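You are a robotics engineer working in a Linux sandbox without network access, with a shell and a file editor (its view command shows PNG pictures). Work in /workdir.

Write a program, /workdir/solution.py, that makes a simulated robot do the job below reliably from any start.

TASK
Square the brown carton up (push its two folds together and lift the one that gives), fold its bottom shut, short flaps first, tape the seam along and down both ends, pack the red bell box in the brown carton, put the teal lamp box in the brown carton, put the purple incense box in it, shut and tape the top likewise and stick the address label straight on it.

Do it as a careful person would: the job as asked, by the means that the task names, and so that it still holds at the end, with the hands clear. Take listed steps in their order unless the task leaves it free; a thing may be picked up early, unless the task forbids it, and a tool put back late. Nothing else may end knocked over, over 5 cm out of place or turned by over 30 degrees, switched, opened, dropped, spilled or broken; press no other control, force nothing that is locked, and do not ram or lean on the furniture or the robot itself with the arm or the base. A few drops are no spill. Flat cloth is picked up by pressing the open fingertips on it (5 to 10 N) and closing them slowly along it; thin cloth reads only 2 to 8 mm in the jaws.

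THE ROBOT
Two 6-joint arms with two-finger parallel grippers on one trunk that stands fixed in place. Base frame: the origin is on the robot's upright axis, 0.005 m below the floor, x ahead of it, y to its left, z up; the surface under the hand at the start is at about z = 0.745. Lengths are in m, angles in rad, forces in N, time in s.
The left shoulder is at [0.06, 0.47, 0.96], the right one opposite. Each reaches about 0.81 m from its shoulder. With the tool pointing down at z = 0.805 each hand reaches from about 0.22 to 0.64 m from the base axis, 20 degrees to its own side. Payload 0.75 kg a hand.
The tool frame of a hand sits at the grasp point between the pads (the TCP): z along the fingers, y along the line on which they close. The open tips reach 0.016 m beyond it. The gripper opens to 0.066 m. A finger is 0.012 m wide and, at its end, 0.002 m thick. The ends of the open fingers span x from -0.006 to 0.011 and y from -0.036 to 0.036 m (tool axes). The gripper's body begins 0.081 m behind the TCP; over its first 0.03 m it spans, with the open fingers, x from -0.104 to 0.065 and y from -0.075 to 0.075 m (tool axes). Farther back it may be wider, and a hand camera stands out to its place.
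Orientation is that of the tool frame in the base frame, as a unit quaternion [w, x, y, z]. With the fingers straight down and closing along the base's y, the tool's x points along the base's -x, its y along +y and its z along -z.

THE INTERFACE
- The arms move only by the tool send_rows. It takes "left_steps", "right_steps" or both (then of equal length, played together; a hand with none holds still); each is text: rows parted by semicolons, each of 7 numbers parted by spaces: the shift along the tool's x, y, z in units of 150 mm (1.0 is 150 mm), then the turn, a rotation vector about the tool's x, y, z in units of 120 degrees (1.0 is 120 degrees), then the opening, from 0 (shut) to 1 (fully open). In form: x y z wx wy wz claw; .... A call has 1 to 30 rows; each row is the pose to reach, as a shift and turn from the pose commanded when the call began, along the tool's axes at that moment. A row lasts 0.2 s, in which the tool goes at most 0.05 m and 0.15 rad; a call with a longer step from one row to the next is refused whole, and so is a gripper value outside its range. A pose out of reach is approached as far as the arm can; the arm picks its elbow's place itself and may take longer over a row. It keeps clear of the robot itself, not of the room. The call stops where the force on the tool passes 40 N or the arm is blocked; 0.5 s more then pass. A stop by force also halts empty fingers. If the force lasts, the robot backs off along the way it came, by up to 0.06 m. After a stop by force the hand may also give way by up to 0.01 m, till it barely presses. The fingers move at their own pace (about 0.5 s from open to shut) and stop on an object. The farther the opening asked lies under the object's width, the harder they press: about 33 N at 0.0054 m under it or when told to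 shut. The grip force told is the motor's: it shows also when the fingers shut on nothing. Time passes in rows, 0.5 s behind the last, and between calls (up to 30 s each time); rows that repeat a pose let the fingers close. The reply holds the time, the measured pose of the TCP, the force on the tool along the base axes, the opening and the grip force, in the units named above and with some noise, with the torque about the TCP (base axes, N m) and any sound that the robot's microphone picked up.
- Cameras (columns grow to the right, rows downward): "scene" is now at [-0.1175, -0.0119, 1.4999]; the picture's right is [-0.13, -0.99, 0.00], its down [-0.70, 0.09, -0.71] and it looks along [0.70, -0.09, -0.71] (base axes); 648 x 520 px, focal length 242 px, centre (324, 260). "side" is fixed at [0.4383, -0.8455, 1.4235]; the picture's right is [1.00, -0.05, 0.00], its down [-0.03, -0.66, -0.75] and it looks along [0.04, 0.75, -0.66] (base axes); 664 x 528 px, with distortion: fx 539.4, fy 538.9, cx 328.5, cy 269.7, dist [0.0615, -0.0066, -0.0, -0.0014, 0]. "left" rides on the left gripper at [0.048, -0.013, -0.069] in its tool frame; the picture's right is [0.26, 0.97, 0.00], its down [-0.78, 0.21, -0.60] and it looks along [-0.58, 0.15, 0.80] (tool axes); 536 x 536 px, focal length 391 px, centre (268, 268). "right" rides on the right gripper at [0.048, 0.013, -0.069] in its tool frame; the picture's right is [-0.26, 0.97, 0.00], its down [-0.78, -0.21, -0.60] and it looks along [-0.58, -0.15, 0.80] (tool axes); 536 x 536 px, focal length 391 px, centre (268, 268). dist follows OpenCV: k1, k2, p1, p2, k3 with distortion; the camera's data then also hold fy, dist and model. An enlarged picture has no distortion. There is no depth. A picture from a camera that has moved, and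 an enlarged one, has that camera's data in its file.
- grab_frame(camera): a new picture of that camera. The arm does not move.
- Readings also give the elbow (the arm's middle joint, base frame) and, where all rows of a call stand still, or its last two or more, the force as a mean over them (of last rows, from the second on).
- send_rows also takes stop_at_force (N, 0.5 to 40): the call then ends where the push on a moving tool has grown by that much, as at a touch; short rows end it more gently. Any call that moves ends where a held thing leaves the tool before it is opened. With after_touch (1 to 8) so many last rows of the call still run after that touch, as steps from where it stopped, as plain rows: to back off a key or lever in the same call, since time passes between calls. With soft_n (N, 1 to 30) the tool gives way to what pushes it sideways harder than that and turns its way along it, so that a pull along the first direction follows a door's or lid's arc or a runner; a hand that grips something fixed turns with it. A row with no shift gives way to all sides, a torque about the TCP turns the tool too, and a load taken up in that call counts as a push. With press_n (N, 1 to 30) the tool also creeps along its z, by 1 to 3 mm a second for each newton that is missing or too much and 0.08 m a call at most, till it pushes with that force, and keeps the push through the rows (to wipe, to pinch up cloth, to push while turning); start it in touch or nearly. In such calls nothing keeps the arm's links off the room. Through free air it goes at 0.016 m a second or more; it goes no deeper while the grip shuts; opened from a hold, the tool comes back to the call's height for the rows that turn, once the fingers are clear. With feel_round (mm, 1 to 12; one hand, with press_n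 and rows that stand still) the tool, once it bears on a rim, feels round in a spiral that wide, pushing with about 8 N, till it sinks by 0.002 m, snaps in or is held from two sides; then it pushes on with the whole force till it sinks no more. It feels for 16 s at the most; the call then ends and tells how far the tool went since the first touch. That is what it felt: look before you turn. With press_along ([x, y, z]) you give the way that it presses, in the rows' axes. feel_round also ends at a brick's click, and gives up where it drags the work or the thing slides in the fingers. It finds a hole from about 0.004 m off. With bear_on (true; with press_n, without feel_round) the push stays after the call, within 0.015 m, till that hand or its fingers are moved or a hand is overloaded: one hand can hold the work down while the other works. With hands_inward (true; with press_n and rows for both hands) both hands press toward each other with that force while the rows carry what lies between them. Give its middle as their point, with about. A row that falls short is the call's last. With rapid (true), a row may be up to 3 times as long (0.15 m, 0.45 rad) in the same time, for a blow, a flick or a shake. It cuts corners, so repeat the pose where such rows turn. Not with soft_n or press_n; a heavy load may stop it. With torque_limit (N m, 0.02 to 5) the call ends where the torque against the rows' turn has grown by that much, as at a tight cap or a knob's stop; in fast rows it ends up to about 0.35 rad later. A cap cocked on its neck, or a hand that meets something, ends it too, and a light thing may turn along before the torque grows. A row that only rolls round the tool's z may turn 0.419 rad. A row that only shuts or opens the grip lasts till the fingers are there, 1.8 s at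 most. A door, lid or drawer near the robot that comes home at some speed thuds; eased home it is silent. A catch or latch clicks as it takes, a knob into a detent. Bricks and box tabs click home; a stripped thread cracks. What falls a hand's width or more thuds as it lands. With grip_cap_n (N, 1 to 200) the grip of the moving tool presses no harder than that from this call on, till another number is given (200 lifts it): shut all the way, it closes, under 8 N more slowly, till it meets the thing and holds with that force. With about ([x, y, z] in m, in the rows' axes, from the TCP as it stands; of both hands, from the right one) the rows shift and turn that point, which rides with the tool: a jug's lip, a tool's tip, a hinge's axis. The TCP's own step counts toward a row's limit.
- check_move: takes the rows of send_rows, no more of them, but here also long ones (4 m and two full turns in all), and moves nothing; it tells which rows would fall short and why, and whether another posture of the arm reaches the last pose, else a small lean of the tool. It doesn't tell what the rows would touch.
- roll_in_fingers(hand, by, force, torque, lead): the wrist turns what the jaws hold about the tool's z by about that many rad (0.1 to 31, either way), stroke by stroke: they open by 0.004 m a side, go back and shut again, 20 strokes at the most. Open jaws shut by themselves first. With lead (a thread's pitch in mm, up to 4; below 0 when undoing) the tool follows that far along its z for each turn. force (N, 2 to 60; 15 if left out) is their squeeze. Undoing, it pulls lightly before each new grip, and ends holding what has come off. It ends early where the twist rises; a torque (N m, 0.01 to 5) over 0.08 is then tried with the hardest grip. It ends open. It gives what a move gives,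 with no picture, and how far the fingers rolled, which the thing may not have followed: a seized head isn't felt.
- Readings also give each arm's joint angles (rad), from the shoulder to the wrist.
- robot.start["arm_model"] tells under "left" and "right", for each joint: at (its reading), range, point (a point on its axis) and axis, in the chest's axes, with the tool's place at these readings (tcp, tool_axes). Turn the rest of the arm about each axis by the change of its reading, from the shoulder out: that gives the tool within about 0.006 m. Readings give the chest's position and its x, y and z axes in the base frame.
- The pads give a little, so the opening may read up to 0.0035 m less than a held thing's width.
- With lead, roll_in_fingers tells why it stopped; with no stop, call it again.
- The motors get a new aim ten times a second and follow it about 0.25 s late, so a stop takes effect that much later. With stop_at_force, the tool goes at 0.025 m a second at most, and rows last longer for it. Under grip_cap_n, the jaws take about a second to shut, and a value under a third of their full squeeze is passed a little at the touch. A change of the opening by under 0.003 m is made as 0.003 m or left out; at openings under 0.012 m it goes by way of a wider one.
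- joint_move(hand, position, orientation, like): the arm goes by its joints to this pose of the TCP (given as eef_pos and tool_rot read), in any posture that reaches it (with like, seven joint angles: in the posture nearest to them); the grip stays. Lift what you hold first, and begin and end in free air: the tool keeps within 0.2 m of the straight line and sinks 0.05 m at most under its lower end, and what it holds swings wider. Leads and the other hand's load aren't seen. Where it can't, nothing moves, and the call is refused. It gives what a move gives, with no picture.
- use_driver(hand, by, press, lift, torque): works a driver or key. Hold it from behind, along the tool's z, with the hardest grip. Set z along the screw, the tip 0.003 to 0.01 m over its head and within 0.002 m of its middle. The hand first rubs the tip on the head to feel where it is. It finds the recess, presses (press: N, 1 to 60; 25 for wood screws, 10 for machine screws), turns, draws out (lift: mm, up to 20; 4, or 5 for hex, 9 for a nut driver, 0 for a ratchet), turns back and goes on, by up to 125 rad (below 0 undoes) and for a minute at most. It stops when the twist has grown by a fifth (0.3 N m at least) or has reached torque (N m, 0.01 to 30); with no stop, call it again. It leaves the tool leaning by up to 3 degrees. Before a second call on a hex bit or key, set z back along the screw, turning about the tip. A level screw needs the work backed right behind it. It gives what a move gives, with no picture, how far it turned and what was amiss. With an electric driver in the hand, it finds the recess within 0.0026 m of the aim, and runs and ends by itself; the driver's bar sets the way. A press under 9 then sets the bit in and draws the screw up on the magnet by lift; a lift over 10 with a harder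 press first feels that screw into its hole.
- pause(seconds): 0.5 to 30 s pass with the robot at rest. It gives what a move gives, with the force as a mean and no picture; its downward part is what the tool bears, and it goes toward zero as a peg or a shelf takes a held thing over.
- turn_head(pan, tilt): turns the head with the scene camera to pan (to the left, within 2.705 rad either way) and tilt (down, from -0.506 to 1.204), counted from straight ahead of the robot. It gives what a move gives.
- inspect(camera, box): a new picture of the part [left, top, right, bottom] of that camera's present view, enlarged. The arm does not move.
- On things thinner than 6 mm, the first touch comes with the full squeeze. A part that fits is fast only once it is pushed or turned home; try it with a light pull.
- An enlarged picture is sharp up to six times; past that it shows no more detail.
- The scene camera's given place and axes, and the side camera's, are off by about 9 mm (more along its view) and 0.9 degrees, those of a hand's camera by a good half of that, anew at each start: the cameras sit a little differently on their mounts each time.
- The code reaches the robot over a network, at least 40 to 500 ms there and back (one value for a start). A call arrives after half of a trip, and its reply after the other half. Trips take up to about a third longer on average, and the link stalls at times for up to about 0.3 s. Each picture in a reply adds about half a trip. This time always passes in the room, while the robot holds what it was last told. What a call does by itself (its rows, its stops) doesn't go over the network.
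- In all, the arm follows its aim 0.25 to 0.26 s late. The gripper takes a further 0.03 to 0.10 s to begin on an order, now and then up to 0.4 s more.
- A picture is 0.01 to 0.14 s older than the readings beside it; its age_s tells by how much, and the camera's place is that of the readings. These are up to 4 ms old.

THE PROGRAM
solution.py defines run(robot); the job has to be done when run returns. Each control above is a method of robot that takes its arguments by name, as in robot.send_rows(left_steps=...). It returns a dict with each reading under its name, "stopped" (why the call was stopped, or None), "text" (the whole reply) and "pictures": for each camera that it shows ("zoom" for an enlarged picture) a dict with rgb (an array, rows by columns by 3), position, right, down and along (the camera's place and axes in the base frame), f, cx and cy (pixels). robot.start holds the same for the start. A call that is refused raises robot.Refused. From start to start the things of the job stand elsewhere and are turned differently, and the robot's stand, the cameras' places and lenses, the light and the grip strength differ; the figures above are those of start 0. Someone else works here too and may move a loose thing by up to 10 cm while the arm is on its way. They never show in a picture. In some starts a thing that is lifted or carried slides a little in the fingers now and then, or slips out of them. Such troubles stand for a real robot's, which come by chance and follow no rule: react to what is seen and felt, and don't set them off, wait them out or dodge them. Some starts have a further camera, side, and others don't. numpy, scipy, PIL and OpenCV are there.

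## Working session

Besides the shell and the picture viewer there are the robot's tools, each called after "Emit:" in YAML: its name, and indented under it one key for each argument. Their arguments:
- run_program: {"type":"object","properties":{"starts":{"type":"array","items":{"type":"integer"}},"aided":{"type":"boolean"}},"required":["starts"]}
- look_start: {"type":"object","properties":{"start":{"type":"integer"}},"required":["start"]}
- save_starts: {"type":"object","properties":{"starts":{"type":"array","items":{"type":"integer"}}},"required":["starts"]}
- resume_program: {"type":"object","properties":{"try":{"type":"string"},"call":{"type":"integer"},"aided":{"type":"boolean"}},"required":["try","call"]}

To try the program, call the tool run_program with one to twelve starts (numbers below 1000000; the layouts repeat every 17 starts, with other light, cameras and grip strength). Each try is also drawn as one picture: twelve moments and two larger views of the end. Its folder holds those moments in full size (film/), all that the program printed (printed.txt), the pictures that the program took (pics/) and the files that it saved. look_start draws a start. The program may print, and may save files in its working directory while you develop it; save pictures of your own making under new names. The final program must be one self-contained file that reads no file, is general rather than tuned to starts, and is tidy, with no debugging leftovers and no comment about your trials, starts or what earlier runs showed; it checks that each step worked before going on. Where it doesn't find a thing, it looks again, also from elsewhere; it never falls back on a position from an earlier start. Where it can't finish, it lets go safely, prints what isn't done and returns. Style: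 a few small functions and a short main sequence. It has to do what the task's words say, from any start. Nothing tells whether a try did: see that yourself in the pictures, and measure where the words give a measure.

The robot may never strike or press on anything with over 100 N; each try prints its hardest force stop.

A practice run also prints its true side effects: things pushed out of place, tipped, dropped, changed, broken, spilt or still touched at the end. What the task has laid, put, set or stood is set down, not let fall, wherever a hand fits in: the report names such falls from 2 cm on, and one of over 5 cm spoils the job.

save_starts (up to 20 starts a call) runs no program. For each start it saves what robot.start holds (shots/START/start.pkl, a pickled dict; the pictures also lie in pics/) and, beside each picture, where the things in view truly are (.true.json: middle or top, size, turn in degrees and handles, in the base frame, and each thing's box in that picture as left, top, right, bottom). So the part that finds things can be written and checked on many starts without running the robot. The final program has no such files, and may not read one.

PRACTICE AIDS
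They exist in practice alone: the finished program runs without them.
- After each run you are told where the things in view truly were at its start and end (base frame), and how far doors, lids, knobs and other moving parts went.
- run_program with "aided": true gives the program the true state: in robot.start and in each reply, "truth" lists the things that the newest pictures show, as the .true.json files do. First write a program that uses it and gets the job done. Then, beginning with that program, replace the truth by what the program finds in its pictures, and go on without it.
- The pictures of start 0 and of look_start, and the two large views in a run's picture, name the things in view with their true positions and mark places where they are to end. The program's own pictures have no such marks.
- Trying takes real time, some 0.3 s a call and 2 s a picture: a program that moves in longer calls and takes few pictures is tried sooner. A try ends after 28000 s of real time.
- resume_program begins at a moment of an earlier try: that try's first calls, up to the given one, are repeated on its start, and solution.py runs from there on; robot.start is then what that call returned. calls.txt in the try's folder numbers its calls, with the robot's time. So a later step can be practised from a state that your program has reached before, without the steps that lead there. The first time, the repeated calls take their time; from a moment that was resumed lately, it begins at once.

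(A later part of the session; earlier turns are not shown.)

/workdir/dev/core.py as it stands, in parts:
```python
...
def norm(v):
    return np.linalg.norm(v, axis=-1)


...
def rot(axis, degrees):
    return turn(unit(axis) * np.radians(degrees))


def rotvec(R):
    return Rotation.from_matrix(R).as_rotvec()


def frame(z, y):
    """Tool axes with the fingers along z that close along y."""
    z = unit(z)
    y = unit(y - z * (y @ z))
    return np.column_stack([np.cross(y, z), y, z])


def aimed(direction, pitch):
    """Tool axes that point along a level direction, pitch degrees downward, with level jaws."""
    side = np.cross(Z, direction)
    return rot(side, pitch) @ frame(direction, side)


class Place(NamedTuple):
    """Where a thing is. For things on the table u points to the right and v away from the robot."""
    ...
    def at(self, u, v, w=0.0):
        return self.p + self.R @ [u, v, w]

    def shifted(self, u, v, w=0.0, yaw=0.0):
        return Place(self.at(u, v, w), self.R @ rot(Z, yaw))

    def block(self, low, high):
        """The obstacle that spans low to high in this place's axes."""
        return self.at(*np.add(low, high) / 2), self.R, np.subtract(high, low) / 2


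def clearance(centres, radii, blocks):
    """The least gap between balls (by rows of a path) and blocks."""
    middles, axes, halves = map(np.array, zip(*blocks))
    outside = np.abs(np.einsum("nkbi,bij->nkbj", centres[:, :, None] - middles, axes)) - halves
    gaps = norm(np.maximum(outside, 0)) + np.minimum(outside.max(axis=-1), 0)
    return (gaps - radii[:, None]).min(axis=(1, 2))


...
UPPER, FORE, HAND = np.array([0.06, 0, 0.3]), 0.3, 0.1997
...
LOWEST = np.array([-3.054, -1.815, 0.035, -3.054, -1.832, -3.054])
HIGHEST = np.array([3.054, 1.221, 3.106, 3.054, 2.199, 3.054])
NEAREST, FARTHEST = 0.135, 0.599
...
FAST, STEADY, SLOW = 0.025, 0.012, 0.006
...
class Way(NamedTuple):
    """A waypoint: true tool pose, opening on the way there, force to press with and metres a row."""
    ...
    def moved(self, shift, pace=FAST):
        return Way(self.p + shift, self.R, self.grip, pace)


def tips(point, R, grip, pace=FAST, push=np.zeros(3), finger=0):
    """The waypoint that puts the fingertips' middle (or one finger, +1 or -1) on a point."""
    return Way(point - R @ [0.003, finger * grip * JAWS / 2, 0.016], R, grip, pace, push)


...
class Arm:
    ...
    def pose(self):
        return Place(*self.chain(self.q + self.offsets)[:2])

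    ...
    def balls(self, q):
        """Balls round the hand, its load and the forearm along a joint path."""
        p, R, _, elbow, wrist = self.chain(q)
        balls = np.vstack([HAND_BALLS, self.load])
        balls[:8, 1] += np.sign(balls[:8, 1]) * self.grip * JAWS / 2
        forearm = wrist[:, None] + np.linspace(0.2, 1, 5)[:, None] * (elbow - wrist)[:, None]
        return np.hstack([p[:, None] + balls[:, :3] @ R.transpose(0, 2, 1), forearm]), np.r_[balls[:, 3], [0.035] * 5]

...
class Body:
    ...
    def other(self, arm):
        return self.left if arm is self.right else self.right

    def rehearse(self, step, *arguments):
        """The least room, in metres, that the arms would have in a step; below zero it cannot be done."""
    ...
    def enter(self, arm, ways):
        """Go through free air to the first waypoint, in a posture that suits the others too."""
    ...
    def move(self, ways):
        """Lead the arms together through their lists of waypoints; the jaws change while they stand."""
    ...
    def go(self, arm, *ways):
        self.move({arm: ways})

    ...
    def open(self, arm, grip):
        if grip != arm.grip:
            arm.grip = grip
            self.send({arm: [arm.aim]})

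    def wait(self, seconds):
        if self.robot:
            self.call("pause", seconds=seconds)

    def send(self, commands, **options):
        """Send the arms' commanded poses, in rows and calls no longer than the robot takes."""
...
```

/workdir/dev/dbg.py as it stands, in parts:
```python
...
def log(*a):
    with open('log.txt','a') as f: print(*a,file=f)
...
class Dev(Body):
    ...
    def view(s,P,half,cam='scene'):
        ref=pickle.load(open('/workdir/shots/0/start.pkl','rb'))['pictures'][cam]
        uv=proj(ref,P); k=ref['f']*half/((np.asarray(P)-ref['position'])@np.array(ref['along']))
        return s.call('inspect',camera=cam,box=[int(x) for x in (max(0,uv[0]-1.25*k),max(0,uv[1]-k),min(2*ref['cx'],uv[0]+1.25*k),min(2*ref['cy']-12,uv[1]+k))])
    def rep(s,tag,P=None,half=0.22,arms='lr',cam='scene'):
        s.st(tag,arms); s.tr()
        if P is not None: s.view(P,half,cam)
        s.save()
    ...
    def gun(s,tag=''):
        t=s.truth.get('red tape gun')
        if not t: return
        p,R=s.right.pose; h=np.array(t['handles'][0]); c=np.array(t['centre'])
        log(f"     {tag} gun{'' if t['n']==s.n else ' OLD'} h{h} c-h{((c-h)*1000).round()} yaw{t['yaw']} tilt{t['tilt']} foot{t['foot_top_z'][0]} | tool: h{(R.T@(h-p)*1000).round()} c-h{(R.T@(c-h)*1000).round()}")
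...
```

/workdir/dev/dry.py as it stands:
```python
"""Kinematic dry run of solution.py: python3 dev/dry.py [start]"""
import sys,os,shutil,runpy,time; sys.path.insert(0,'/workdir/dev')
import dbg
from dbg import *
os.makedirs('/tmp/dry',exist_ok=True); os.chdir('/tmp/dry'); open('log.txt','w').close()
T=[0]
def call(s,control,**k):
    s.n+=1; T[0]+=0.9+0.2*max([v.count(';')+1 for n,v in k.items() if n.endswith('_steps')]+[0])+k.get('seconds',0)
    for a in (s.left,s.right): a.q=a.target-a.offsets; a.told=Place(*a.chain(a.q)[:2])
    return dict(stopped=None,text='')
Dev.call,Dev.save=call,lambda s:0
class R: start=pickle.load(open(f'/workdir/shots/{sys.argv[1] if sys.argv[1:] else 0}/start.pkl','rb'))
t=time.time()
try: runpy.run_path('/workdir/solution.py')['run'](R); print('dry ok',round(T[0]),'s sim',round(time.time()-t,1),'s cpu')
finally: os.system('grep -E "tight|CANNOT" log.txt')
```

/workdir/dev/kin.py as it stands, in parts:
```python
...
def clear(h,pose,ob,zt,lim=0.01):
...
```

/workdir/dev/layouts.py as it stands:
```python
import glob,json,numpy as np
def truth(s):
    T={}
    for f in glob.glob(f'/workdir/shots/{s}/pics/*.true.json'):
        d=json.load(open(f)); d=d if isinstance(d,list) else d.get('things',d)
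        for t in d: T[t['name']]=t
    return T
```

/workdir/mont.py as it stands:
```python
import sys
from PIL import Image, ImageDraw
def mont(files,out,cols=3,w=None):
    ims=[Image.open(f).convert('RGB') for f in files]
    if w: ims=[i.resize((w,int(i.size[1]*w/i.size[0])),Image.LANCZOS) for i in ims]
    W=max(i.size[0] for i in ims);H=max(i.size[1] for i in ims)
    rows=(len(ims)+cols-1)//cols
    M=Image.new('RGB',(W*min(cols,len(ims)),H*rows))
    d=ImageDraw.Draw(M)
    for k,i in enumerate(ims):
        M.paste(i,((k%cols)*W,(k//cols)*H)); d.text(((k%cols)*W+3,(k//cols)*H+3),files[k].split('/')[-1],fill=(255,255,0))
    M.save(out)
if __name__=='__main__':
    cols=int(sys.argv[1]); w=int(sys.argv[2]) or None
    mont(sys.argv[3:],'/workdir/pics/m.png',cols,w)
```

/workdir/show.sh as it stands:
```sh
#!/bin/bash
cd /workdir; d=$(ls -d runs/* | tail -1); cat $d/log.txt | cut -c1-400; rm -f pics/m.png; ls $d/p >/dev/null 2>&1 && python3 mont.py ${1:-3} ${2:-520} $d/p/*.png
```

Emit:
resume_program:
  try: "055_start0"
  call: 237
  aided: true

```text
start 0: the program ran to its end; ended at 701 s after 40 calls; force stops 0; side effects: none; picture: runs/056_start0/film.png
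truly, at the start (base frame, m): brown carton middle [0.411, -0.132, 0.747], turned -82.0 degrees; red bell box middle [0.431, 0.189, 0.794], turned -82.0 degrees; brown carton inside top [0.367, -0.138, 0.833], turned -82.0 degrees; teal lamp box middle [0.445, 0.09, 0.787], turned -82.0 degrees; purple incense box middle [0.522, 0.151, 0.775], turned -82.0 degrees; address label middle [0.3, 0.12, 0.832], turned -82.0 degrees; label feeder middle [0.325, 0.124, 0.794], turned -82.0 degrees; order board middle [0.394, 0.133, 0.751], turned -82.0 degrees; brown carton back bottom flap middle [0.342, -0.313, 0.756], turned to 0.0 degrees (shut 90.0, open 0.0); brown carton front bottom flap middle [0.318, -0.145, 0.747], turned to 0.0 degrees (shut 90.0, open 0.0); brown carton back wall middle [0.435, -0.3, 0.756], turned to 178.0 degrees (shut 90.0, open 0.0); brown carton left bottom flap middle [0.317, -0.11, 0.753], turned to 0.0 degrees (shut 90.0, open 0.0); brown carton left wall middle [0.406, -0.097, 0.753], turned to 2.0 degrees (shut 90.0, open 0.0); brown carton right bottom flap middle [0.351, -0.348, 0.75], turned to -0.0 degrees (shut 90.0, open 0.0); brown carton right wall middle [0.44, -0.335, 0.75], turned to 2.0 degrees (shut 90.0, open 0.0); brown carton left top flap middle [0.495, -0.085, 0.753], turned to 0.0 degrees (shut 90.0, open 0.0)
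truly, at the end (base frame, m): brown carton middle [0.451, -0.112, 0.797], turned -82.0 degrees; red bell box middle [0.437, 0.152, 0.794], turned -82.0 degrees; teal lamp box middle [0.42, -0.111, 0.778], turned -81.0 degrees; purple incense box middle [0.345, -0.165, 0.77], turned -81.0 degrees; address label middle [0.3, 0.12, 0.832], turned -82.0 degrees; brown carton left top flap middle [0.348, -0.007, 0.887], turned to 1.2 degrees (shut 90.0, open 0.0); brown carton front top flap middle [0.451, -0.112, 0.891], turned to 0.4 degrees (shut 90.0, open 0.0); brown carton back top flap middle [0.28, -0.142, 0.891], turned to -0.3 degrees (shut 90.0, open 0.0); brown carton right top flap middle [0.383, -0.248, 0.887], turned to 0.0 degrees (shut 90.0, open 0.0); brown carton left wall middle [0.348, -0.006, 0.797], turned to 87.8 degrees (shut 90.0, open 0.0); brown carton back wall middle [0.28, -0.142, 0.797], turned to 92.2 degrees (shut 90.0, open 0.0); brown carton left bottom flap middle [0.356, -0.049, 0.75], turned to 89.8 degrees (shut 90.0, open 0.0); brown carton front bottom flap middle [0.408, -0.118, 0.747], turned to 90.0 degrees (shut 90.0, open 0.0); brown carton back bottom flap middle [0.323, -0.136, 0.747], turned to 90.1 degrees (shut 90.0, open 0.0); brown carton right wall middle [0.382, -0.248, 0.797], turned to 87.8 degrees (shut 90.0, open 0.0); brown carton right bottom flap middle [0.375, -0.205, 0.75], turned to 89.8 degrees (shut 90.0, open 0.0)
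truly, parts that move: brown carton back bottom flap turns from 90 (shut) to 0 (open) degrees: 0 at the start, 0 to 90.1 on the way, 90.1 at the end; brown carton front bottom flap turns from 90 (shut) to 0 (open) degrees: 0 at the start, 0 to 90.1 on the way, 90 at the end; brown carton back wall turns from 90 (shut) to 0 (open) degrees: 178 at the start, 92.2 to 178 on the way, 92.2 at the end; brown carton left bottom flap turns from 90 (shut) to 0 (open) degrees: 0 at the start, 0 to 89.9 on the way, 89.8 at the end; brown carton left wall turns from 90 (shut) to 0 (open) degrees: 2 at the start, 2 to 87.8 on the way, 87.8 at the end; brown carton right bottom flap turns from 90 (shut) to 0 (open) degrees: -0 at the start, -0 to 91.9 on the way, 89.8 at the end; brown carton right wall turns from 90 (shut) to 0 (open) degrees: 2 at the start, 2 to 87.8 on the way, 87.8 at the end; brown carton left top flap turns from 90 (shut) to 0 (open) degrees: 0 at the start, 0 to 1.3 on the way, 1.2 at the end
```

```bash
cd /workdir; ./show.sh 4 400 | sed 's/bbf.*//'
```

```text
[244] grip | l [0.429 0.198 0.822] e[ 0  1 -2] a0.3 F[ 1 -2  2] w0.7 r0.37
      carton [0.445, -0.109, 0.797] yaw-81.0 tilt90 fbf=90 ltf=1 lw=88 rw=88 
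[247] over | l [ 0.388 -0.171  0.877] e[-1  0 -1] a0.4 F[ 3 -5  4] w0.7 r0.58
      carton [0.445, -0.109, 0.797] yaw-81.0 tilt90 fbf=90 ltf=1 lw=88 rw=88 
[248] in | l [ 0.385 -0.17   0.826] e[-3  1 -3] a0.4 F[-3  5  5] w0.7 r0.57
      carton [0.445, -0.109, 0.797] yaw-81.0 tilt90 fbf=90 ltf=1 lw=88 rw=88 
[251] out | l [ 0.38  -0.101  1.025] e[-1  0  0] a0.3 F[ 10 -19   1] w57.7 r0.55
      carton [0.445, -0.109, 0.797] yaw-81.0 tilt90 fbf=90 lbf=90 ltf=1 lw=88 rbf=92 rw=88 
252 [-0.262  0.12   0.049] -82.0 0
   tight 254 left end [0.444 0.094 0.813] reach 0.475-0.482 q [-0.67  0.54  1.5  -0.47  0.7   1.01] [-0.67  0.64  1.54 -0.41  0.82  1.09] jerk 0.01 {'feeder': 1}
[256] grip | l [0.444 0.095 0.811] e[ 0  2 -1] a0.1 F[ 3 -2  4] w51.1 r0.47
      carton [0.445, -0.109, 0.797] yaw-81.0 tilt90 fbf=90 lbf=90 ltf=1 lw=88 rw=88 
[258] over | l [ 0.383 -0.11   0.876] e[-1  2 -4] a0.7 F[-1 -1  3] w51.1 r0.57
      carton [0.445, -0.109, 0.797] yaw-81.0 tilt90 fbf=90 lbf=90 ltf=1 lw=88 rbf=92 rw=88 
[259] in | l [ 0.386 -0.11   0.817] e[ 1  2 -2] a0.6 F[ 2 -4  3] w51.1 r0.57
      carton [0.445, -0.109, 0.797] yaw-81.0 tilt90 fbf=90 lbf=90 ltf=1 lw=88 rbf=92 rw=88 
[262] out | l [ 0.37  -0.042  1.014] e[-1  1  1] a0.4 F[  9 -18   1] w59.9 r0.54
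      carton [0.445, -0.109, 0.797] yaw-81.0 tilt90 fbf=90 lbf=90 ltf=1 lw=88 rbf=92 rw=88 
263 [-0.0083  0.0464  0.033 ] -80.0 0
[267] grip | l [0.521 0.159 0.791] e[ 0  1 -1] a0.2 F[-1  0  4] w41.1 r0.49
      carton [0.445, -0.109, 0.797] yaw-81.0 tilt90 fbf=90 lbf=90 ltf=1 lw=88 rw=88 
[270] over | l [ 0.35  -0.15   0.875] e[-1  0 -4] a0.4 F[-16  25  -1] w41.1 r0.59
      carton [0.445, -0.109, 0.797] yaw-81.0 tilt90 fbf=90 lbf=90 ltf=1 lw=88 rbf=92 rw=88 
[271] in | l [ 0.348 -0.156  0.811] e[-3 -6 13] a1.6 F[-14  20  12] w41.1 r0.59
      carton [0.445, -0.109, 0.797] yaw-81.0 tilt90 fbf=90 lbf=90 ltf=1 lw=88 rbf=92 rw=88 
[274] out | l [ 0.376 -0.075  0.995] e[-1  1  1] a0.1 F[ 10 -18   1] w50.0 r0.54
      carton [0.451, -0.112, 0.797] yaw-82.0 tilt90 fbf=90 lbf=90 ltf=1 lw=88 rbf=90 rw=88 
275 [ 0.0367 -0.0205  0.025 ] -81.0 3
```

View /workdir/pics/m.png

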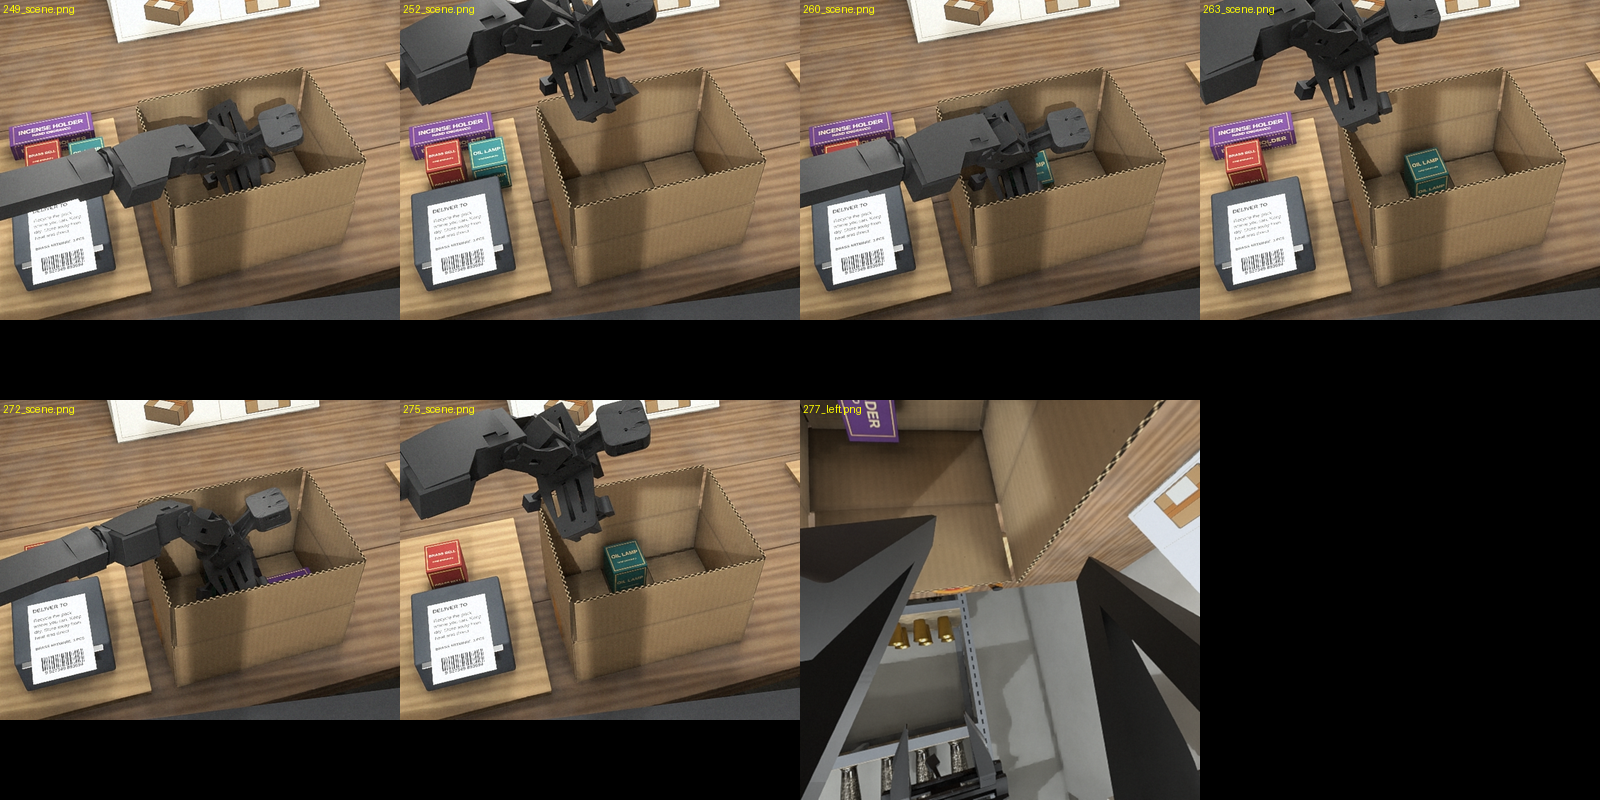

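```bash
cd /workdir; python3 - <<'E'
import sys; sys.path.insert(0,'dev')
from dbg import *
S=pickle.load(open('runs/056_start0/states.pkl','rb'))
for n in list(range(238,246))+[270,271,273,274]:
    s=S[n]; print(n,s['left'].pose.p.round(3),[(s['truth'][k]['centre'],s['truth'][k]['tilt'],s['truth'][k]['n']) for k in ('red bell box','teal lamp box','purple incense box','brown carton')])
E
cat runs/056_start0/printed.txt | tail -5; ls runs/056_start0
```

```text
238 [0.394 0.138 1.061] [([0.431, 0.189, 0.794], 0, 238), ([0.445, 0.09, 0.787], 0, 238), ([0.522, 0.152, 0.775], 0, 238), ([0.445, -0.109, 0.797], 90, 238)]
239 [0.394 0.138 1.061] [([0.431, 0.189, 0.794], 0, 239), ([0.445, 0.09, 0.787], 0, 239), ([0.522, 0.152, 0.775], 0, 239), ([0.445, -0.109, 0.797], 90, 239)]
240 [0.394 0.138 1.061] [([0.431, 0.189, 0.794], 0, 240), ([0.445, 0.09, 0.787], 0, 240), ([0.522, 0.152, 0.775], 0, 240), ([0.445, -0.109, 0.797], 90, 240)]
241 [0.571 0.223 1.087] [([0.431, 0.189, 0.794], 0, 241), ([0.445, 0.09, 0.787], 0, 241), ([0.522, 0.152, 0.775], 0, 241), ([0.445, -0.109, 0.797], 90, 241)]
242 [0.428 0.197 0.883] [([0.437, 0.152, 0.794], 0, 242), ([0.445, 0.09, 0.787], 0, 242), ([0.522, 0.152, 0.775], 0, 242), ([0.445, -0.109, 0.797], 90, 242)]
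243 [0.429 0.198 0.824] [([0.437, 0.152, 0.794], 0, 243), ([0.445, 0.09, 0.787], 0, 243), ([0.522, 0.152, 0.775], 0, 243), ([0.445, -0.109, 0.797], 90, 243)]
244 [0.429 0.198 0.822] [([0.437, 0.152, 0.794], 0, 244), ([0.445, 0.09, 0.787], 0, 244), ([0.522, 0.152, 0.775], 0, 244), ([0.445, -0.109, 0.797], 90, 244)]
245 [0.39  0.102 1.019] [([0.437, 0.152, 0.794], 0, 245), ([0.445, 0.09, 0.787], 0, 245), ([0.522, 0.152, 0.775], 0, 245), ([0.445, -0.109, 0.797], 90, 245)]
270 [ 0.35  -0.15   0.875] [([0.437, 0.152, 0.794], 0, 270), ([0.404, -0.11, 0.778], 0, 270), ([0.351, -0.159, 0.86], 10, 270), ([0.445, -0.109, 0.797], 90, 270)]
271 [ 0.348 -0.156  0.811] [([0.437, 0.152, 0.794], 0, 271), ([0.405, -0.112, 0.779], 2, 271), ([0.348, -0.165, 0.797], 10, 271), ([0.445, -0.109, 0.797], 90, 271)]
273 [ 0.348 -0.154  0.801] [([0.437, 0.152, 0.794], 0, 273), ([0.42, -0.111, 0.778], 0, 273), ([0.345, -0.165, 0.77], 3, 273), ([0.451, -0.112, 0.797], 90, 273)]
274 [ 0.376 -0.075  0.995] [([0.437, 0.152, 0.794], 0, 274), ([0.42, -0.111, 0.778], 0, 274), ([0.345, -0.165, 0.77], 3, 274), ([0.451, -0.112, 0.797], 90, 274)]
calls.txt
film
film.png
log.txt
p
pics
printed.txt
solution.py
states.pkl
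```

```bash
cd /workdir
grep -E "roller|^\[" runs/048_start0/log.txt | cut -c1-170 | sed 's/send_rows: None//' | head -70; echo; grep -E "roller|^\[" runs/050_start0/log.txt | cut -c1-170| sed 's/send_rows: None//'
```

```text
[-0.0074  0.057   1.8782 -1.1177 -0.988   0.993 ] [-0.0357  0.0647  1.8672 -1.0646 -0.9686  0.9806]
[137] up | l [ 0.337 -0.1    0.95 ] e[2 0 4] a0.9 F[ 0 -2 16] w65.9 r0.47 | r [ 0.556 -0.343  1.186] e[-3  1  2] a0.4 F[ 1 -1  2] w21.8 r0.40
[138] loose | l [ 0.337 -0.1    0.95 ] e[2 0 4] a0.9 F[ 0 -3 16] w65.9 r0.47 | r [ 0.555 -0.341  1.185] e[-4  2  0] a0.3 F[-2  1  0] w21.8 r0.40
[139] tight | l [ 0.337 -0.1    0.95 ] e[2 0 4] a0.9 F[ 0 -1 16] w65.9 r0.47 | r [ 0.555 -0.341  1.185] e[-4  2  0] a0.3 F[ 0  0 -1] w21.8 r0.40
      roller 0.1375 0.0011 -0.0574 t -56.0 yaw 136.0 tilt 90 
      roller 0.1372 0.0011 -0.0536 t -55.4 yaw 136.0 tilt 90 
      roller 0.1378 -0.0014 -0.0493 t -54.7 yaw 136.0 tilt 90 
      roller 0.1376 -0.0014 -0.0415 t -54.1 yaw 136.0 tilt 90 
[146]  ['heard: rip']
      roller 0.1378 0.0004 -0.0329 t -54.0 yaw 136.0 tilt 90 
      roller 0.137 0.0004 -0.0254 t -54.4 yaw 136.0 tilt 90 
      roller 0.1379 -0.0007 -0.0158 t -54.3 yaw 136.0 tilt 90 
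      roller 0.137 -0.0018 -0.0084 t -54.4 yaw 136.0 tilt 90 
      roller 0.1331 0.0014 0.0035 t -55.7 yaw 137.0 tilt 90 
      roller 0.1329 0.0004 0.0114 t -55.4 yaw 137.0 tilt 90 
[153]  ['heard: rip']
      roller 0.1165 -0.0011 0.0121 t -9.1 yaw 133.0 tilt 90 
      roller 0.1049 -0.0014 0.0117 t -9.5 yaw 136.0 tilt 90 
[155]  ['heard: rip']
      roller 0.094 -0.0025 0.0122 t -9.9 yaw 137.0 tilt 90 
      roller 0.0862 -0.0032 0.0122 t -9.9 yaw 137.0 tilt 90 
      roller 0.0787 -0.0021 0.0117 t -9.5 yaw 136.0 tilt 90 
[158]  ['heard: rip']
      roller 0.0678 -0.0032 0.0122 t -9.9 yaw 137.0 tilt 90 
      roller 0.0613 -0.0032 0.0111 t -9.1 yaw 138.0 tilt 90 
[160]  ['heard: rip']
      roller 0.0516 -0.0039 0.0132 t -9.9 yaw 137.0 tilt 90 
      roller 0.0433 -0.0021 0.0127 t -9.5 yaw 138.0 tilt 90 
[162]  ['heard: rip']
      roller 0.0348 -0.0021 0.0127 t -9.5 yaw 138.0 tilt 90 
      roller 0.0243 -0.0028 0.0117 t -9.5 yaw 137.0 tilt 90 
[164]  ['heard: rip']
      roller 0.0168 -0.0039 0.0111 t -9.1 yaw 138.0 tilt 90 
      roller 0.0049 -0.0039 0.0122 t -9.9 yaw 138.0 tilt 90 
[166]  ['heard: rip']
      roller -0.0026 -0.0028 0.0117 t -9.5 yaw 137.0 tilt 90 
[166] half | l [ 0.337 -0.1    0.95 ] e[2 0 4] a0.9 F[ 1 -1 16] w65.9 r0.47 | r [ 0.432 -0.203  1.14 ] e[ 1 -2 -4] a1.8 F[10  4  1] w21.8 r0.30
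      roller -0.0026 -0.0028 0.0117 t -9.5 yaw 137.0 tilt 90 
[170] side hold | l [ 0.398 -0.053  0.951] e[ 0 -1  3] a0.4 F[ 4 -2 20] w0.0 r0.49 | r [ 0.432 -0.203  1.14 ] e[ 0 -2 -4] a1.9 F[11  4  1] w21.8 r0.30
      roller -0.0043 -0.0046 0.0122 t -9.9 yaw 137.0 tilt 90 
      roller -0.0142 -0.0046 0.0122 t -9.9 yaw 137.0 tilt 90 
[173]  ['heard: rip']
      roller -0.0272 -0.0028 0.0127 t -10.4 yaw 136.0 tilt 90 
      roller -0.0368 -0.0032 0.0122 t -9.9 yaw 137.0 tilt 90 
[175]  ['heard: rip']
      roller -0.0467 -0.0046 0.0122 t -9.9 yaw 138.0 tilt 89 
      roller -0.0573 -0.0039 0.0122 t -9.9 yaw 137.0 tilt 90 
[177]  ['heard: rip']
      roller -0.0684 -0.0057 0.0117 t -9.5 yaw 138.0 tilt 89 
      roller -0.0806 -0.0046 0.0122 t -9.9 yaw 138.0 tilt 89 
[179]  ['heard: rip']
      roller -0.0886 -0.0046 0.0121 t -9.1 yaw 138.0 tilt 90 
[180]  ['heard: rip']
      roller -0.1023 -0.0021 0.0117 t -9.5 yaw 137.0 tilt 90 
      roller -0.1146 -0.0032 0.0122 t -9.9 yaw 138.0 tilt 90 
      roller -0.1287 -0.0053 0.0082 t -9.9 yaw 142.0 tilt 89 
[182] end | l [ 0.398 -0.053  0.951] e[ 0 -1  2] a0.5 F[ 2 -2 21] w0.0 r0.48 | r [ 0.346 -0.113  1.135] e[ 0  2 -9] a2.3 F[-4 -7 -2] w21.8 r0.30
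      roller -0.1287 -0.0053 0.0082 t -9.9 yaw 142.0 tilt 89 
[184] turned | l [ 0.398 -0.053  0.951] e[ 0 -1  3] a0.5 F[ 3 -2 21] w0.0 r0.48 | r [0.178 0.052 1.08 ] e[ 1 -1  4] a1.7 F[  2 -12  -2] w21.8 r0.38
      roller -0.148 -0.0021 0.0064 t 55.9 yaw -44.0 tilt 90 
      roller -0.1368 -0.0028 -0.0023 t 55.3 yaw -45.0 tilt 90 
      roller -0.1376 -0.0021 -0.015 t 54.8 yaw -45.0 tilt 90 
      roller -0.1371 -0.0039 -0.0244 t 54.9 yaw -45.0 tilt 90 
      roller -0.1367 -0.0039 -0.0355 t 54.6 yaw -45.0 tilt 90 
      roller -0.1369 -0.0028 -0.046 t 54.8 yaw -45.0 tilt 90 
      roller -0.1376 -0.0021 -0.056 t 54.8 yaw -45.0 tilt 90 
      roller -0.1374 -0.0032 -0.0665 t 54.6 yaw -45.0 tilt 90 
[192] down | l [ 0.398 -0.053  0.951] e[ 0 -1  2] a0.5 F[ 2 -2 20] w0.0 r0.48 | r [0.191 0.044 1.01 ] e[ 8 -3  3] a2.4 F[-1  2  1] w21.8 r0.36
      roller -0.1374 -0.0032 -0.0665 t 54.6 yaw -45.0 tilt 90 
[194]  ['heard: snap']

      roller -0.1437 -0.0039 -0.0027 t 76.0 yaw -44.0 tilt 90 
[186]  ['heard: rip']
      roller -0.1374 -0.0035 -0.0144 t 74.2 yaw -45.0 tilt 90 
      roller -0.1377 -0.0046 -0.0178 t 73.6 yaw -45.0 tilt 90 
[188]  ['heard: rip']
      roller -0.1366 -0.0064 -0.0214 t 74.2 yaw -45.0 tilt 90 
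      roller -0.137 -0.0053 -0.0298 t 73.6 yaw -45.0 tilt 90 
      roller -0.1377 -0.0064 -0.0377 t 73.6 yaw -46.0 tilt 90 
[191]  ['heard: rip']
      roller -0.136 -0.0074 -0.0416 t 74.2 yaw -46.0 tilt 90 
      roller -0.137 -0.0074 -0.0498 t 73.6 yaw -46.0 tilt 90 
      roller -0.137 -0.0074 -0.0568 t 73.6 yaw -46.0 tilt 90 
      roller -0.137 -0.0074 -0.0618 t 73.6 yaw -46.0 tilt 90 
[194] down | l [ 0.398 -0.053  0.951] e[ 0 -1  3] a0.6 F[ 3 -2 21] w0.0 r0.48 | r [0.163 0.07  0.959] e[ 4 -2  4] a2.6 F[-3  3  2] w21.8 r0.38
      roller -0.137 -0.0074 -0.0618 t 73.6 yaw -46.0 tilt 90 
[196]  ['heard: snap']
[197] cut | l [ 0.398 -0.053  0.951] e[ 0 -1  3] a0.6 F[ 3 -3 21] w0.0 r0.48 | r [ 0.569 -0.338  1.198] e[0 0 0] a0.4 F[-13   0  -6] w21.8 r0.42
      roller 0.2177 0.0 0.0612 t -1.8 yaw 152.0 tilt 89 
```

```bash
cd /workdir; cat > dev/stages.py <<'E'
from core import *

# ---------------------------------------------------------------- flaps

# The carton: half its length and width between the walls, half a wall's height, a flap, the card.
LONG, WIDE, HALF, FLAP, CARD = 0.122, 0.0865, 0.051, 0.0855, 0.0033


def fold_short(body, top, bender):
    """Push both short flaps down against each other. top is the middle of the opening."""
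    ways = {}
    for arm in (body.left, body.right):
        inward = arm.side * top.u
        ways[arm] = [tips(top.at(-arm.side * LONG, 0, -0.004) + rot(arm.side * top.v, angle) @ (radius * Z - gap * inward),
                          aimed(inward, pitch), 1, SLOW)
                     for angle, radius, gap, pitch in [(0, 0.075, 0.03, 40), (0, 0.068, 0.004, 40), (20, 0.068, 0.004, 45),
                                                       (45, 0.066, 0.004, 50), (70, 0.062, 0.004, 55), (98, 0.052, 0.004, 60)]]
        body.enter(arm, ways[arm])
    body.move(ways)
    body.wait(5)
    holder = body.other(bender)
    body.go(holder, holding_short(top, holder))
    body.go(bender, bender.goal.moved(0.05 * Z - 0.02 * bender.side * top.u, STEADY))


def holding_short(top, arm):
    return tips(top.at(-arm.side * 0.078, -0.04, -0.01), aimed(arm.side * top.u, 48), 0, SLOW)


def overbend(body, top, arm):
    """Squeeze a short flap against its wall, so that it springs back no farther than level."""
    R, side = rot(top.u, 20) @ frame(-Z, -top.u), arm.side
    down = [tips(top.at(-side * 0.085, 0.035, height), R, 0.8, SLOW, finger=-side) for height in (0.06, -0.039)]
    squeeze = [tips(top.at(-side * 0.1245, 0.035, -0.039), R, grip, SLOW, finger=side) for grip in (0.6, 0.48, 0.36)]
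    up = [tips(top.at(-side * 0.09, 0.035, height), R, 0.7, SLOW, finger=-side) for height in (-0.039, 0.05)]
    body.go(arm, down[0]._replace(pace=FAST), down[1], *squeeze)
    body.wait(10)
    body.go(arm, *up, up[1].moved(0.04 * Z - 0.08 * side * top.u))


def on_long_flap(top, arm, far, angle, grip, out=0.09):
    """The hand at its own end of the far (1) or near (-1) long flap, which is folded by angle."""
    fold = rot(far * top.u, angle)
    point = top.at(-arm.side * out, far * WIDE) + fold @ (0.062 * Z)
    return tips(point, fold @ aimed(arm.side * top.u, 15), grip, SLOW)


def fold_long(body, top, arm, far):
    take = [on_long_flap(top, arm, far, 0, 0.5, out) for out in (0.15, 0.09)]
    fold = [on_long_flap(top, arm, far, angle, 0) for angle in (20, 40, 60, 80)]
    leave = [on_long_flap(top, arm, far, angle, 0) for angle in (60, 46)] + [on_long_flap(top, arm, far, 46, 0.4, 0.15)]
    body.enter(arm, take + fold + leave)
    body.go(arm, *take, *fold)
    body.wait(5)
    body.go(arm, *leave)


def slide(body, top, goal):
    """Slide the standing carton over the table by its upright near flap."""
    arm = body.right
    ways = [on_long_flap(top, arm, -1, 0, 0.5, 0.15), on_long_flap(top, arm, -1, 0, 0.5, 0.07),
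            on_long_flap(goal, arm, -1, 0, 0, 0.07), on_long_flap(goal, arm, -1, 0, 0.5, 0.15)]
    body.enter(arm, ways)
    body.go(arm, *ways)


def hold_shut(body, top):
    R = aimed(top.u, 24)
    ways = [tips(top.at(-0.065, 0, 0.085), R, 1), tips(top.at(-0.065, 0, 0.004), R, 1, SLOW, -9 * Z)]
    body.enter(body.left, ways)
    body.go(body.left, *ways)


# ---------------------------------------------------------------- tape

# In the gun's axes (from the middle of its handle: toward the roller, toward the roll, up as it lies).
ROLLER, ROLLER_RADIUS = np.array([0.234, -0.033, 0]), 0.0125
GUN_BALLS = np.array([[-0.045, 0, 0, 0.02], [0.02, 0, 0, 0.02], [0.113, 0.0225, 0, 0.058], [0.2, -0.02, 0, 0.035]])


def carry(arm, gun):
    """Note how the gun sits in the tool's axes."""
    arm.gun, arm.weight = gun, 4.0
    arm.load = np.column_stack([gun.p + GUN_BALLS[:, :3] @ gun.R.T, GUN_BALLS[:, 3]])


def held_gun(droop):
    R = rot(Y, -droop) @ np.diag([1.0, -1, -1])
    return Place(np.array([0.003, 0, 0.012]) - R @ [0.035, 0, -0.008], R)


def on_handle(gun, grip):
    return tips(gun.at(0.035, 0, -0.012), aimed(-gun.u, 90), grip, SLOW)


def take_gun(body, gun):
    arm, grasp = body.right, on_handle(gun, 0.8)
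    body.enter(arm, [grasp.moved(0.08 * Z), grasp])
    body.go(arm, grasp)
    body.open(arm, 0)
    carry(arm, held_gun(25))
    body.go(arm, arm.goal.moved(0.06 * Z, SLOW), arm.goal.moved(0.2 * Z, STEADY))


def plumb_gun(body, top):
    """Let the gun swing in a light grip till it hangs nose down."""
    arm = body.right
    body.enter(arm, [tips(np.r_[top.at(0.25, 0)[:2], 1.15], aimed(top.v, -10), 0)])
    body.send({arm: [arm.aim] * 10}, grip_cap_n=8)
    body.send({arm: [arm.aim] * 5}, grip_cap_n=200)
    carry(arm, held_gun(-10))


def rolling(arm, top, u, height, swing, push=np.zeros(3), pace=0.004):
    """The roller on the seam's plane, with the gun's nose swung toward the carton's right end."""
    R = rot(top.v, -swing) @ frame(-top.v, top.u) @ arm.gun.R.T
    return Way(top.at(u, 0, height + 0.002) - R @ arm.gun.at(*ROLLER), R, 0, pace, push)


def tape(body, top):
    """Lay one strip up the right end, along the seam and down the left end, while the left hand holds the flaps."""
    left, right = body.left, body.right
    wall = LONG + CARD / 2 + ROLLER_RADIUS - 0.002

    def roll(*arguments, **pace):
        return rolling(right, top, *arguments, **pace)

    body.go(right, roll(0.22, 0.04, -20, pace=FAST), roll(wall + 0.03, -0.046, -67, pace=STEADY), roll(wall, -0.046, -67),
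            roll(wall, -0.046, -67, -8 * top.u), roll(wall, -0.004, -67, -8 * top.u), roll(wall + 0.005, 0.02, -60),
            roll(0.118, 0.022, -8, pace=STEADY), roll(0.118, ROLLER_RADIUS, -8, -9 * Z), roll(0, ROLLER_RADIUS, -8, -9 * Z))
    beside = tips(top.at(-0.06, 0.068, 0.006), aimed(rot(Z, -40) @ top.u, 30), 0, SLOW, -12 * Z)
    body.go(left, left.goal.moved(0.04 * Z), beside.moved(0.04 * Z)._replace(grip=1), beside)
    body.go(right, roll(-0.118, ROLLER_RADIUS, -8, -9 * Z), roll(-0.122, 0.022, 0), roll(-wall, 0.022, 35, pace=STEADY),
            roll(-wall - 0.008, 0.002, 70, pace=STEADY), roll(-wall, -0.003, 70, 8 * top.u),
            roll(-wall, -0.048, 70, 8 * top.u), roll(-wall - 0.02, -0.048, 55, pace=STEADY),
            roll(-wall - 0.06, 0.02, 20, pace=STEADY), roll(-wall - 0.06, 0.08, 0, pace=STEADY))


def return_gun(body, gun):
    arm, grasp = body.right, on_handle(gun, 0)
    carry(arm, held_gun(25))
    body.enter(arm, [grasp.moved(0.2 * Z), grasp])
    body.go(arm, grasp.moved(0.08 * Z, STEADY), grasp)
    arm.weight, arm.load = 0.0, np.zeros((0, 4))
    body.go(arm, on_handle(gun, 0.8).moved(0.1 * Z, STEADY))
E
cat >> dev/dbg.py <<'E'
def truetop(b,z,guess):
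    if not hasattr(b.robot,'send_rows'): return Place(np.r_[guess.p[:2],z],guess.R)
    T=b.truth; c=(np.array(T['brown carton']['centre'])+T['brown carton back wall']['centre'])/2; c[2]=z
    if min(T['brown carton']['n'],T['brown carton back wall']['n'])<b.n: log('OLD truth')
    log('   box',c.round(4),T['brown carton']['yaw'],'off',((c-guess.p)@guess.R*1000).round()[:2],np.degrees(rotvec(guess.R.T@rot(Z,T['brown carton']['yaw'])))[2].round(1))
    return Place(c,rot(Z,T['brown carton']['yaw']))
E
cat > solution.py <<'E'
import sys; sys.path.insert(0,'/workdir/dev')
from dbg import *
from stages import *
def run(robot):
    b=Dev(robot,('056_start0',277)); l,r=b.left,b.right; T=0.745; B=b.B; V=np.array([0.38,-0.12,0.85])
    top=truetop(b,T+0.104,Place(np.array([0.365,-0.127,T]),rot(Z,-82)))
    b.work=[top.block((-.125,-.09,-.1),(.125,.09,.086))]
    fold_short(b,top,l); b.rep('short',V); overbend(b,top,l); b.rep('bent',V)
    b.go(r,r.goal.moved(0.06*Z+0.03*top.u,STEADY),r.goal.moved(0.09*Z+0.09*top.u)); top=truetop(b,top.p[2],top)
    goal=Place(np.array([0.40,-0.17,top.p[2]]),rot(Z,-55))
    slide(b,top,goal); b.rep('slid',V); top=truetop(b,top.p[2],goal)
    b.work=[top.block((-.125,-.09,-.1),(.125,.09,.086))]
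    h=holding_short(top,r); w=[h.moved(0.09*Z-0.01*top.u),h]; b.enter(r,w); b.go(r,h); b.rep('hold')
    fold_long(b,top,l,1); b.rep('far',V)
    b.go(r,r.goal.moved(0.03*Z+0.02*top.u,STEADY),r.goal.moved(0.06*Z+0.09*top.u)); top=truetop(b,top.p[2],top)
    fold_long(b,top,r,-1); b.rep('near',V); top=truetop(b,top.p[2],top)
    hold_shut(b,top); b.rep('shut',V)
    gun=Place(np.array(b.truth['red tape gun']['handles'][0]),rot(Z,9)); b.blocks.pop('gun')
    b.work=[top.block((-.125,-.09,-.1),(.125,.09,.003))]
    take_gun(b,gun); b.gun(); plumb_gun(b,top); b.gun(); log(r.gun); top=truetop(b,top.p[2],top); b.rep('plumb')
    tape(b,top); b.rep('taped',V); b.view(V,0.2,'side'); b.gun()
E
python3 dev/dry.py
```

```text
   tight 340 right end [ 0.406 -0.586  0.99 ] reach 0.366-0.431 q [-0.32  0.04  1.76  0.    0.73  2.66] [-0.32  0.37  2.04  0.    1.34  2.66] jerk 0.04 {'table': -59}
   tight 344 right end [ 0.431 -0.222  1.057] reach 0.257-0.393 q [-0.23  0.02  1.93 -0.87 -1.38  0.14] [ 0.59  0.83  2.46  0.01 -1.    1.42] jerk 0.06 {'table': -1}
   tight 351 right end [ 0.304 -0.04   1.131] reach 0.257-0.420 q [ 0.61  0.02  1.81  0.02 -1.21 -1.75] [ 1.54  0.74  2.46  0.87 -1.    0.13] jerk 0.07 {'platform': -13}
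dry ok 252 s sim 2.2 s cpu
```

```bash
cd /workdir; cat >> dev/layouts.py <<'E'
import pickle
from core import *
def world(s):
    T=truth(s); o=T.get('red bell box') or T['teal lamp box']; R=rot(Z,o['yaw'])
    c=np.array(o['centre'])-R@[-0.05 if 'red' in o['name'] else 0.05,0.044,o['size'][2]/2+0.012]; B=Place(c,R)
    cu=(T['brown carton']['centre']-c)@B.u
    from dbg import Dev
    b=Dev(type('R',(),dict(start=pickle.load(open(f'/workdir/shots/{s}/start.pkl','rb')))))
    b.B=B; b.T=T; g=cu+0.42
    b.blocks.update(table=B.block((-.3,-.18,-.5),(1,.6,0)),board=B.block((-.1,-.16,0),(.1,.16,.012)),feeder=B.block((-.06,-.155,0),(.06,-.011,.087)),
              items=B.block((-.076,.018,0),(.076,.15,.087)),gun=B.block((g-.07,-.2,0),(g+.07,.13,.07)),sheet=B.block((.1,.36,0),(.65,.5,.35)))
    return b
E
cat > /tmp/map.py <<'E'
import sys,time; sys.path.insert(0,'/workdir/dev')
from dbg import *
from stages import *
from layouts import *
def taping(b,top):
    hold_shut(b,top); b.blocks.pop('gun'); plumb_gun(b,top); tape(b,top)
def topjob(b,top):
    taping(b,top); fold_long(b,top,b.left,1); fold_long(b,top,b.right,-1)
def bottomfold(b,top):
    fold_short(b,top,b.right); overbend(b,top,b.right); fold_long(b,top,b.right,1); fold_long(b,top,b.left,-1)
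def bottom(b,top): bottomfold(b,top); taping(b,top)
def topjob(b,top):
    b.blocks.pop('items'); fold_long(b,top,b.left,1); fold_long(b,top,b.right,-1); taping(b,top)
for s in map(int,sys.argv[1:]):
    b=world(s); B=b.B
    for job,h in ((bottom,.187),(topjob,.104)):
        t=time.time(); out=[]
        for yaw in (0,10,20,30,40,50):
            c,sn=np.cos(np.radians(yaw)),np.sin(np.radians(yaw))
            for du in (0,.03,.06,.09):
                for dv in (-0.03,0,.03,.06):
                    top=B.shifted(0.11+.125*c+.09*sn+du,-0.18+.125*sn+.09*c+dv,h,yaw)
                    out.append((round(1000*b.rehearse(job,top)),yaw,du,dv))
        out.sort(reverse=True); print(s,job.__name__,sum(o[0]>0 for o in out),out[:5],round(time.time()-t))
E
cd /tmp; python3 /tmp/map.py 0 15 & python3 /tmp/map.py 13 12; wait
```

```text
0 bottom 8 [(12, 10, 0, -0.03), (10, 10, 0, 0), (7, 10, 0, 0.03), (6, 10, 0.03, -0.03), (4, 10, 0.03, 0)] 2
0 topjob 0 [(-3, 50, 0.09, 0.03), (-4, 50, 0.09, 0), (-4, 50, 0.09, -0.03), (-4, 50, 0.06, 0.03), (-4, 50, 0.06, 0)] 1
15 bottom 0 [(-4, 20, 0.03, 0), (-5, 0, 0.03, 0.03), (-6, 10, 0.06, -0.03), (-6, 10, 0, 0.06), (-8, 20, 0, -0.03)] 1
15 topjob 0 [(-3, 40, 0.09, -0.03), (-3, 0, 0.09, 0.03), (-4, 40, 0.09, 0.03), (-4, 30, 0.09, -0.03), (-4, 10, 0.09, 0.06)] 1
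13 bottom 1 [(1, 20, 0, -0.03), (-2, 20, 0, 0), (-2, 10, 0, 0), (-3, 40, 0.03, 0), (-4, 30, 0.03, 0.03)] 1
13 topjob 0 [(-3, 30, 0.06, 0.06), (-3, 30, 0.03, 0.06), (-4, 30, 0.03, 0.03), (-4, 30, 0, 0.06), (-6, 50, 0.06, 0.06)] 1
12 bottom 1 [(1, 20, 0, -0.03), (0, 30, 0, -0.03), (-3, 40, 0, 0.06), (-4, 30, 0.03, 0.03), (-4, 30, 0, 0)] 2
12 topjob 0 [(-3, 40, 0.06, 0.06), (-4, 30, 0.09, -0.03), (-5, 50, 0.03, 0.03), (-5, 40, 0.06, 0), (-6, 50, 0.09, 0.06)] 1
```

```bash
cd /workdir; cat > dev/diag.py <<'E'
import sys,time,traceback,collections; sys.path.insert(0,'/workdir/dev')
from dbg import *
from layouts import *
REC={}
def allow(s,arm,p,R,q):
    f=[x for x in traceback.extract_stack(limit=8) if 'stages' in x.filename][-1]; tag=f'{f.name}:{f.lineno}{arm.name[0]}'
    r=norm(p-HAND*R[...,2]-arm.shoulder); m=q-arm.offsets; j=np.minimum(m-LOWEST,HIGHEST-m).min(0)
    d={'far':FARTHEST-r.max(),'near':r.min()-NEAREST,f'q{j.argmin()}':0.1*j.min()-0.003,'jerk':0.1*(0.9-np.abs(np.diff(q,axis=0,prepend=q[:1])).max())}
    bl=arm.balls(q)
    for n,b in s.blocks.items(): d[n]=clearance(*bl,[b]).min()
    for k,v in d.items():
        if v<0.03: REC[tag+' '+k]=min(REC.get(tag+' '+k,1),v)
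def diag(b,job,cands,top=4):
    Dev.allow=allow; out=[]
    for tag,c in cands:
        REC.clear(); b.rehearse(job,c); r=sorted((round(1000*v),k) for k,v in REC.items()) or [(30,'')]; out.append((r[0][0],tag,r))
    out.sort(reverse=True); print('  ',job.__name__,'feasible',sum(o[0]>0 for o in out))
    for o in out[:top]: print('     ',o[1],'; '.join(f'{k} {v}' for v,k in o[2][:4] if v<max(8,o[0]+1)))
def spots(B,h,yaws=(10,20,30,40,50),dus=(0,.03,.06,.09),dvs=(-0.03,0,.03,.06)):
    for yaw in yaws:
        c,sn=np.cos(np.radians(yaw)),np.sin(np.radians(yaw))
        for du in dus:
            for dv in dvs: yield (yaw,du,dv),B.shifted(0.11+.125*c+.09*abs(sn)+du,-0.18+.125*abs(sn)+.09*c+dv,h,yaw)
E
cat > /tmp/map.py <<'E'
import sys; sys.path.insert(0,'/workdir/dev')
from diag import *
from stages import *
def taping(b,top):
    hold_shut(b,top); b.blocks.pop('gun'); plumb_gun(b,top); tape(b,top)
def bottomfold(b,top):
    fold_short(b,top,b.right); overbend(b,top,b.right); fold_long(b,top,b.right,1); fold_long(b,top,b.left,-1)
def bottom(b,top): bottomfold(b,top); taping(b,top)
def topjob(b,top):
    b.blocks.pop('items'); fold_long(b,top,b.left,1); fold_long(b,top,b.right,-1); taping(b,top)
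for s in map(int,sys.argv[1:]):
    b=world(s); print(s)
    diag(b,bottom,spots(b.B,.187),3); diag(b,topjob,spots(b.B,.104))
E
cd /tmp; python3 /tmp/map.py 0 15 >a.txt & python3 /tmp/map.py 13 12 >b.txt; wait; cat a.txt b.txt
```

```text
0
   bottom feasible 8
      (10, 0, -0.03) fold_long:52r q4 12; fold_long:53r q4 12
      (10, 0, 0) fold_long:52r q4 10; fold_long:53r q4 10
      (10, 0, 0.03) fold_long:52r q4 7; fold_long:53r q4 7
   topjob feasible 0
      (10, 0.03, 0.06) tape:133r feeder -12; tape:132l q1 -6; tape:132l far -4; fold_long:53l feeder -2
      (10, 0, 0.06) tape:133r feeder -18; fold_long:53l feeder -17; fold_long:55l feeder -15; tape:128r table -2
      (10, 0, 0.03) tape:133r feeder -18; fold_long:53l feeder -17; fold_long:55l feeder -15; tape:128r table -2
      (10, 0, 0) tape:133r feeder -18; fold_long:53l feeder -17; fold_long:55l feeder -15; tape:133r platform -8
15
   bottom feasible 0
      (20, 0, -0.03) fold_long:52r q4 -8; fold_long:53r q4 -8; tape:132l far 7
      (20, 0.03, -0.03) fold_long:52r q4 -13; fold_long:53r q4 -13; tape:132l far -13; tape:132l q1 -6
      (20, 0, 0) tape:132l far -15; fold_long:52r q4 -13; fold_long:53r q4 -13; tape:132l q1 -6
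   topjob feasible 0
      (10, 0, -0.03) tape:132l q1 -20; tape:133r feeder -18; fold_long:53l feeder -17; fold_long:55l feeder -15
      (10, 0, 0) tape:132l far -33; tape:132l q1 -20; tape:133r feeder -18; fold_long:53l feeder -17
      (10, 0.03, 0) tape:132l far -53; tape:132l q1 -19; fold_long:53l feeder -2; tape:128r table -2
      (10, 0, 0.03) tape:132l far -57; tape:132l q1 -19; tape:133r feeder -18; fold_long:53l feeder -17
13
   bottom feasible 1
      (20, 0, -0.03) fold_long:52r q4 1; fold_long:53r q4 1; tape:132l jerk 5
      (20, 0, 0) fold_long:52r q4 -2; fold_long:53r q4 -2
      (10, 0, 0) tape:132l far -2; tape:128r q4 4
   topjob feasible 0
      (10, 0, 0.03) tape:132l q1 -20; tape:133r feeder -18; fold_long:53l feeder -17; fold_long:55l feeder -15
      (10, 0, 0) tape:128r q4 -27; tape:133r feeder -18; fold_long:53l feeder -17; fold_long:55l feeder -15
      (10, 0, 0.06) tape:132l far -36; tape:132l q1 -20; tape:133r feeder -18; fold_long:53l feeder -17
      (10, 0, -0.03) tape:128r q4 -41; tape:128r platform -37; tape:128r near -23; tape:133r platform -21
12
   bottom feasible 1
      (20, 0, -0.03) tape:128r q4 1; tape:132l far 6; tape:128r near 7
      (30, 0, -0.03) fold_long:52r q4 0; fold_long:53r q4 0
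      (30, 0, 0) fold_long:52r q4 -4; fold_long:53r q4 -4
   topjob feasible 0
      (20, 0, 0) tape:132l q1 -20; tape:128r q4 -17; tape:132l far -9; fold_long:53l feeder -8
      (20, 0, -0.03) tape:128r q4 -31; tape:128r platform -15; fold_long:53l feeder -8; fold_long:55l feeder -5
      (20, 0, 0.03) tape:132l far -34; tape:132l q1 -20; fold_long:53l feeder -8; fold_long:55l feeder -5
      (10, 0, 0) tape:128r q4 -54; tape:128r platform -47; tape:132l far -37; tape:128r near -35
```

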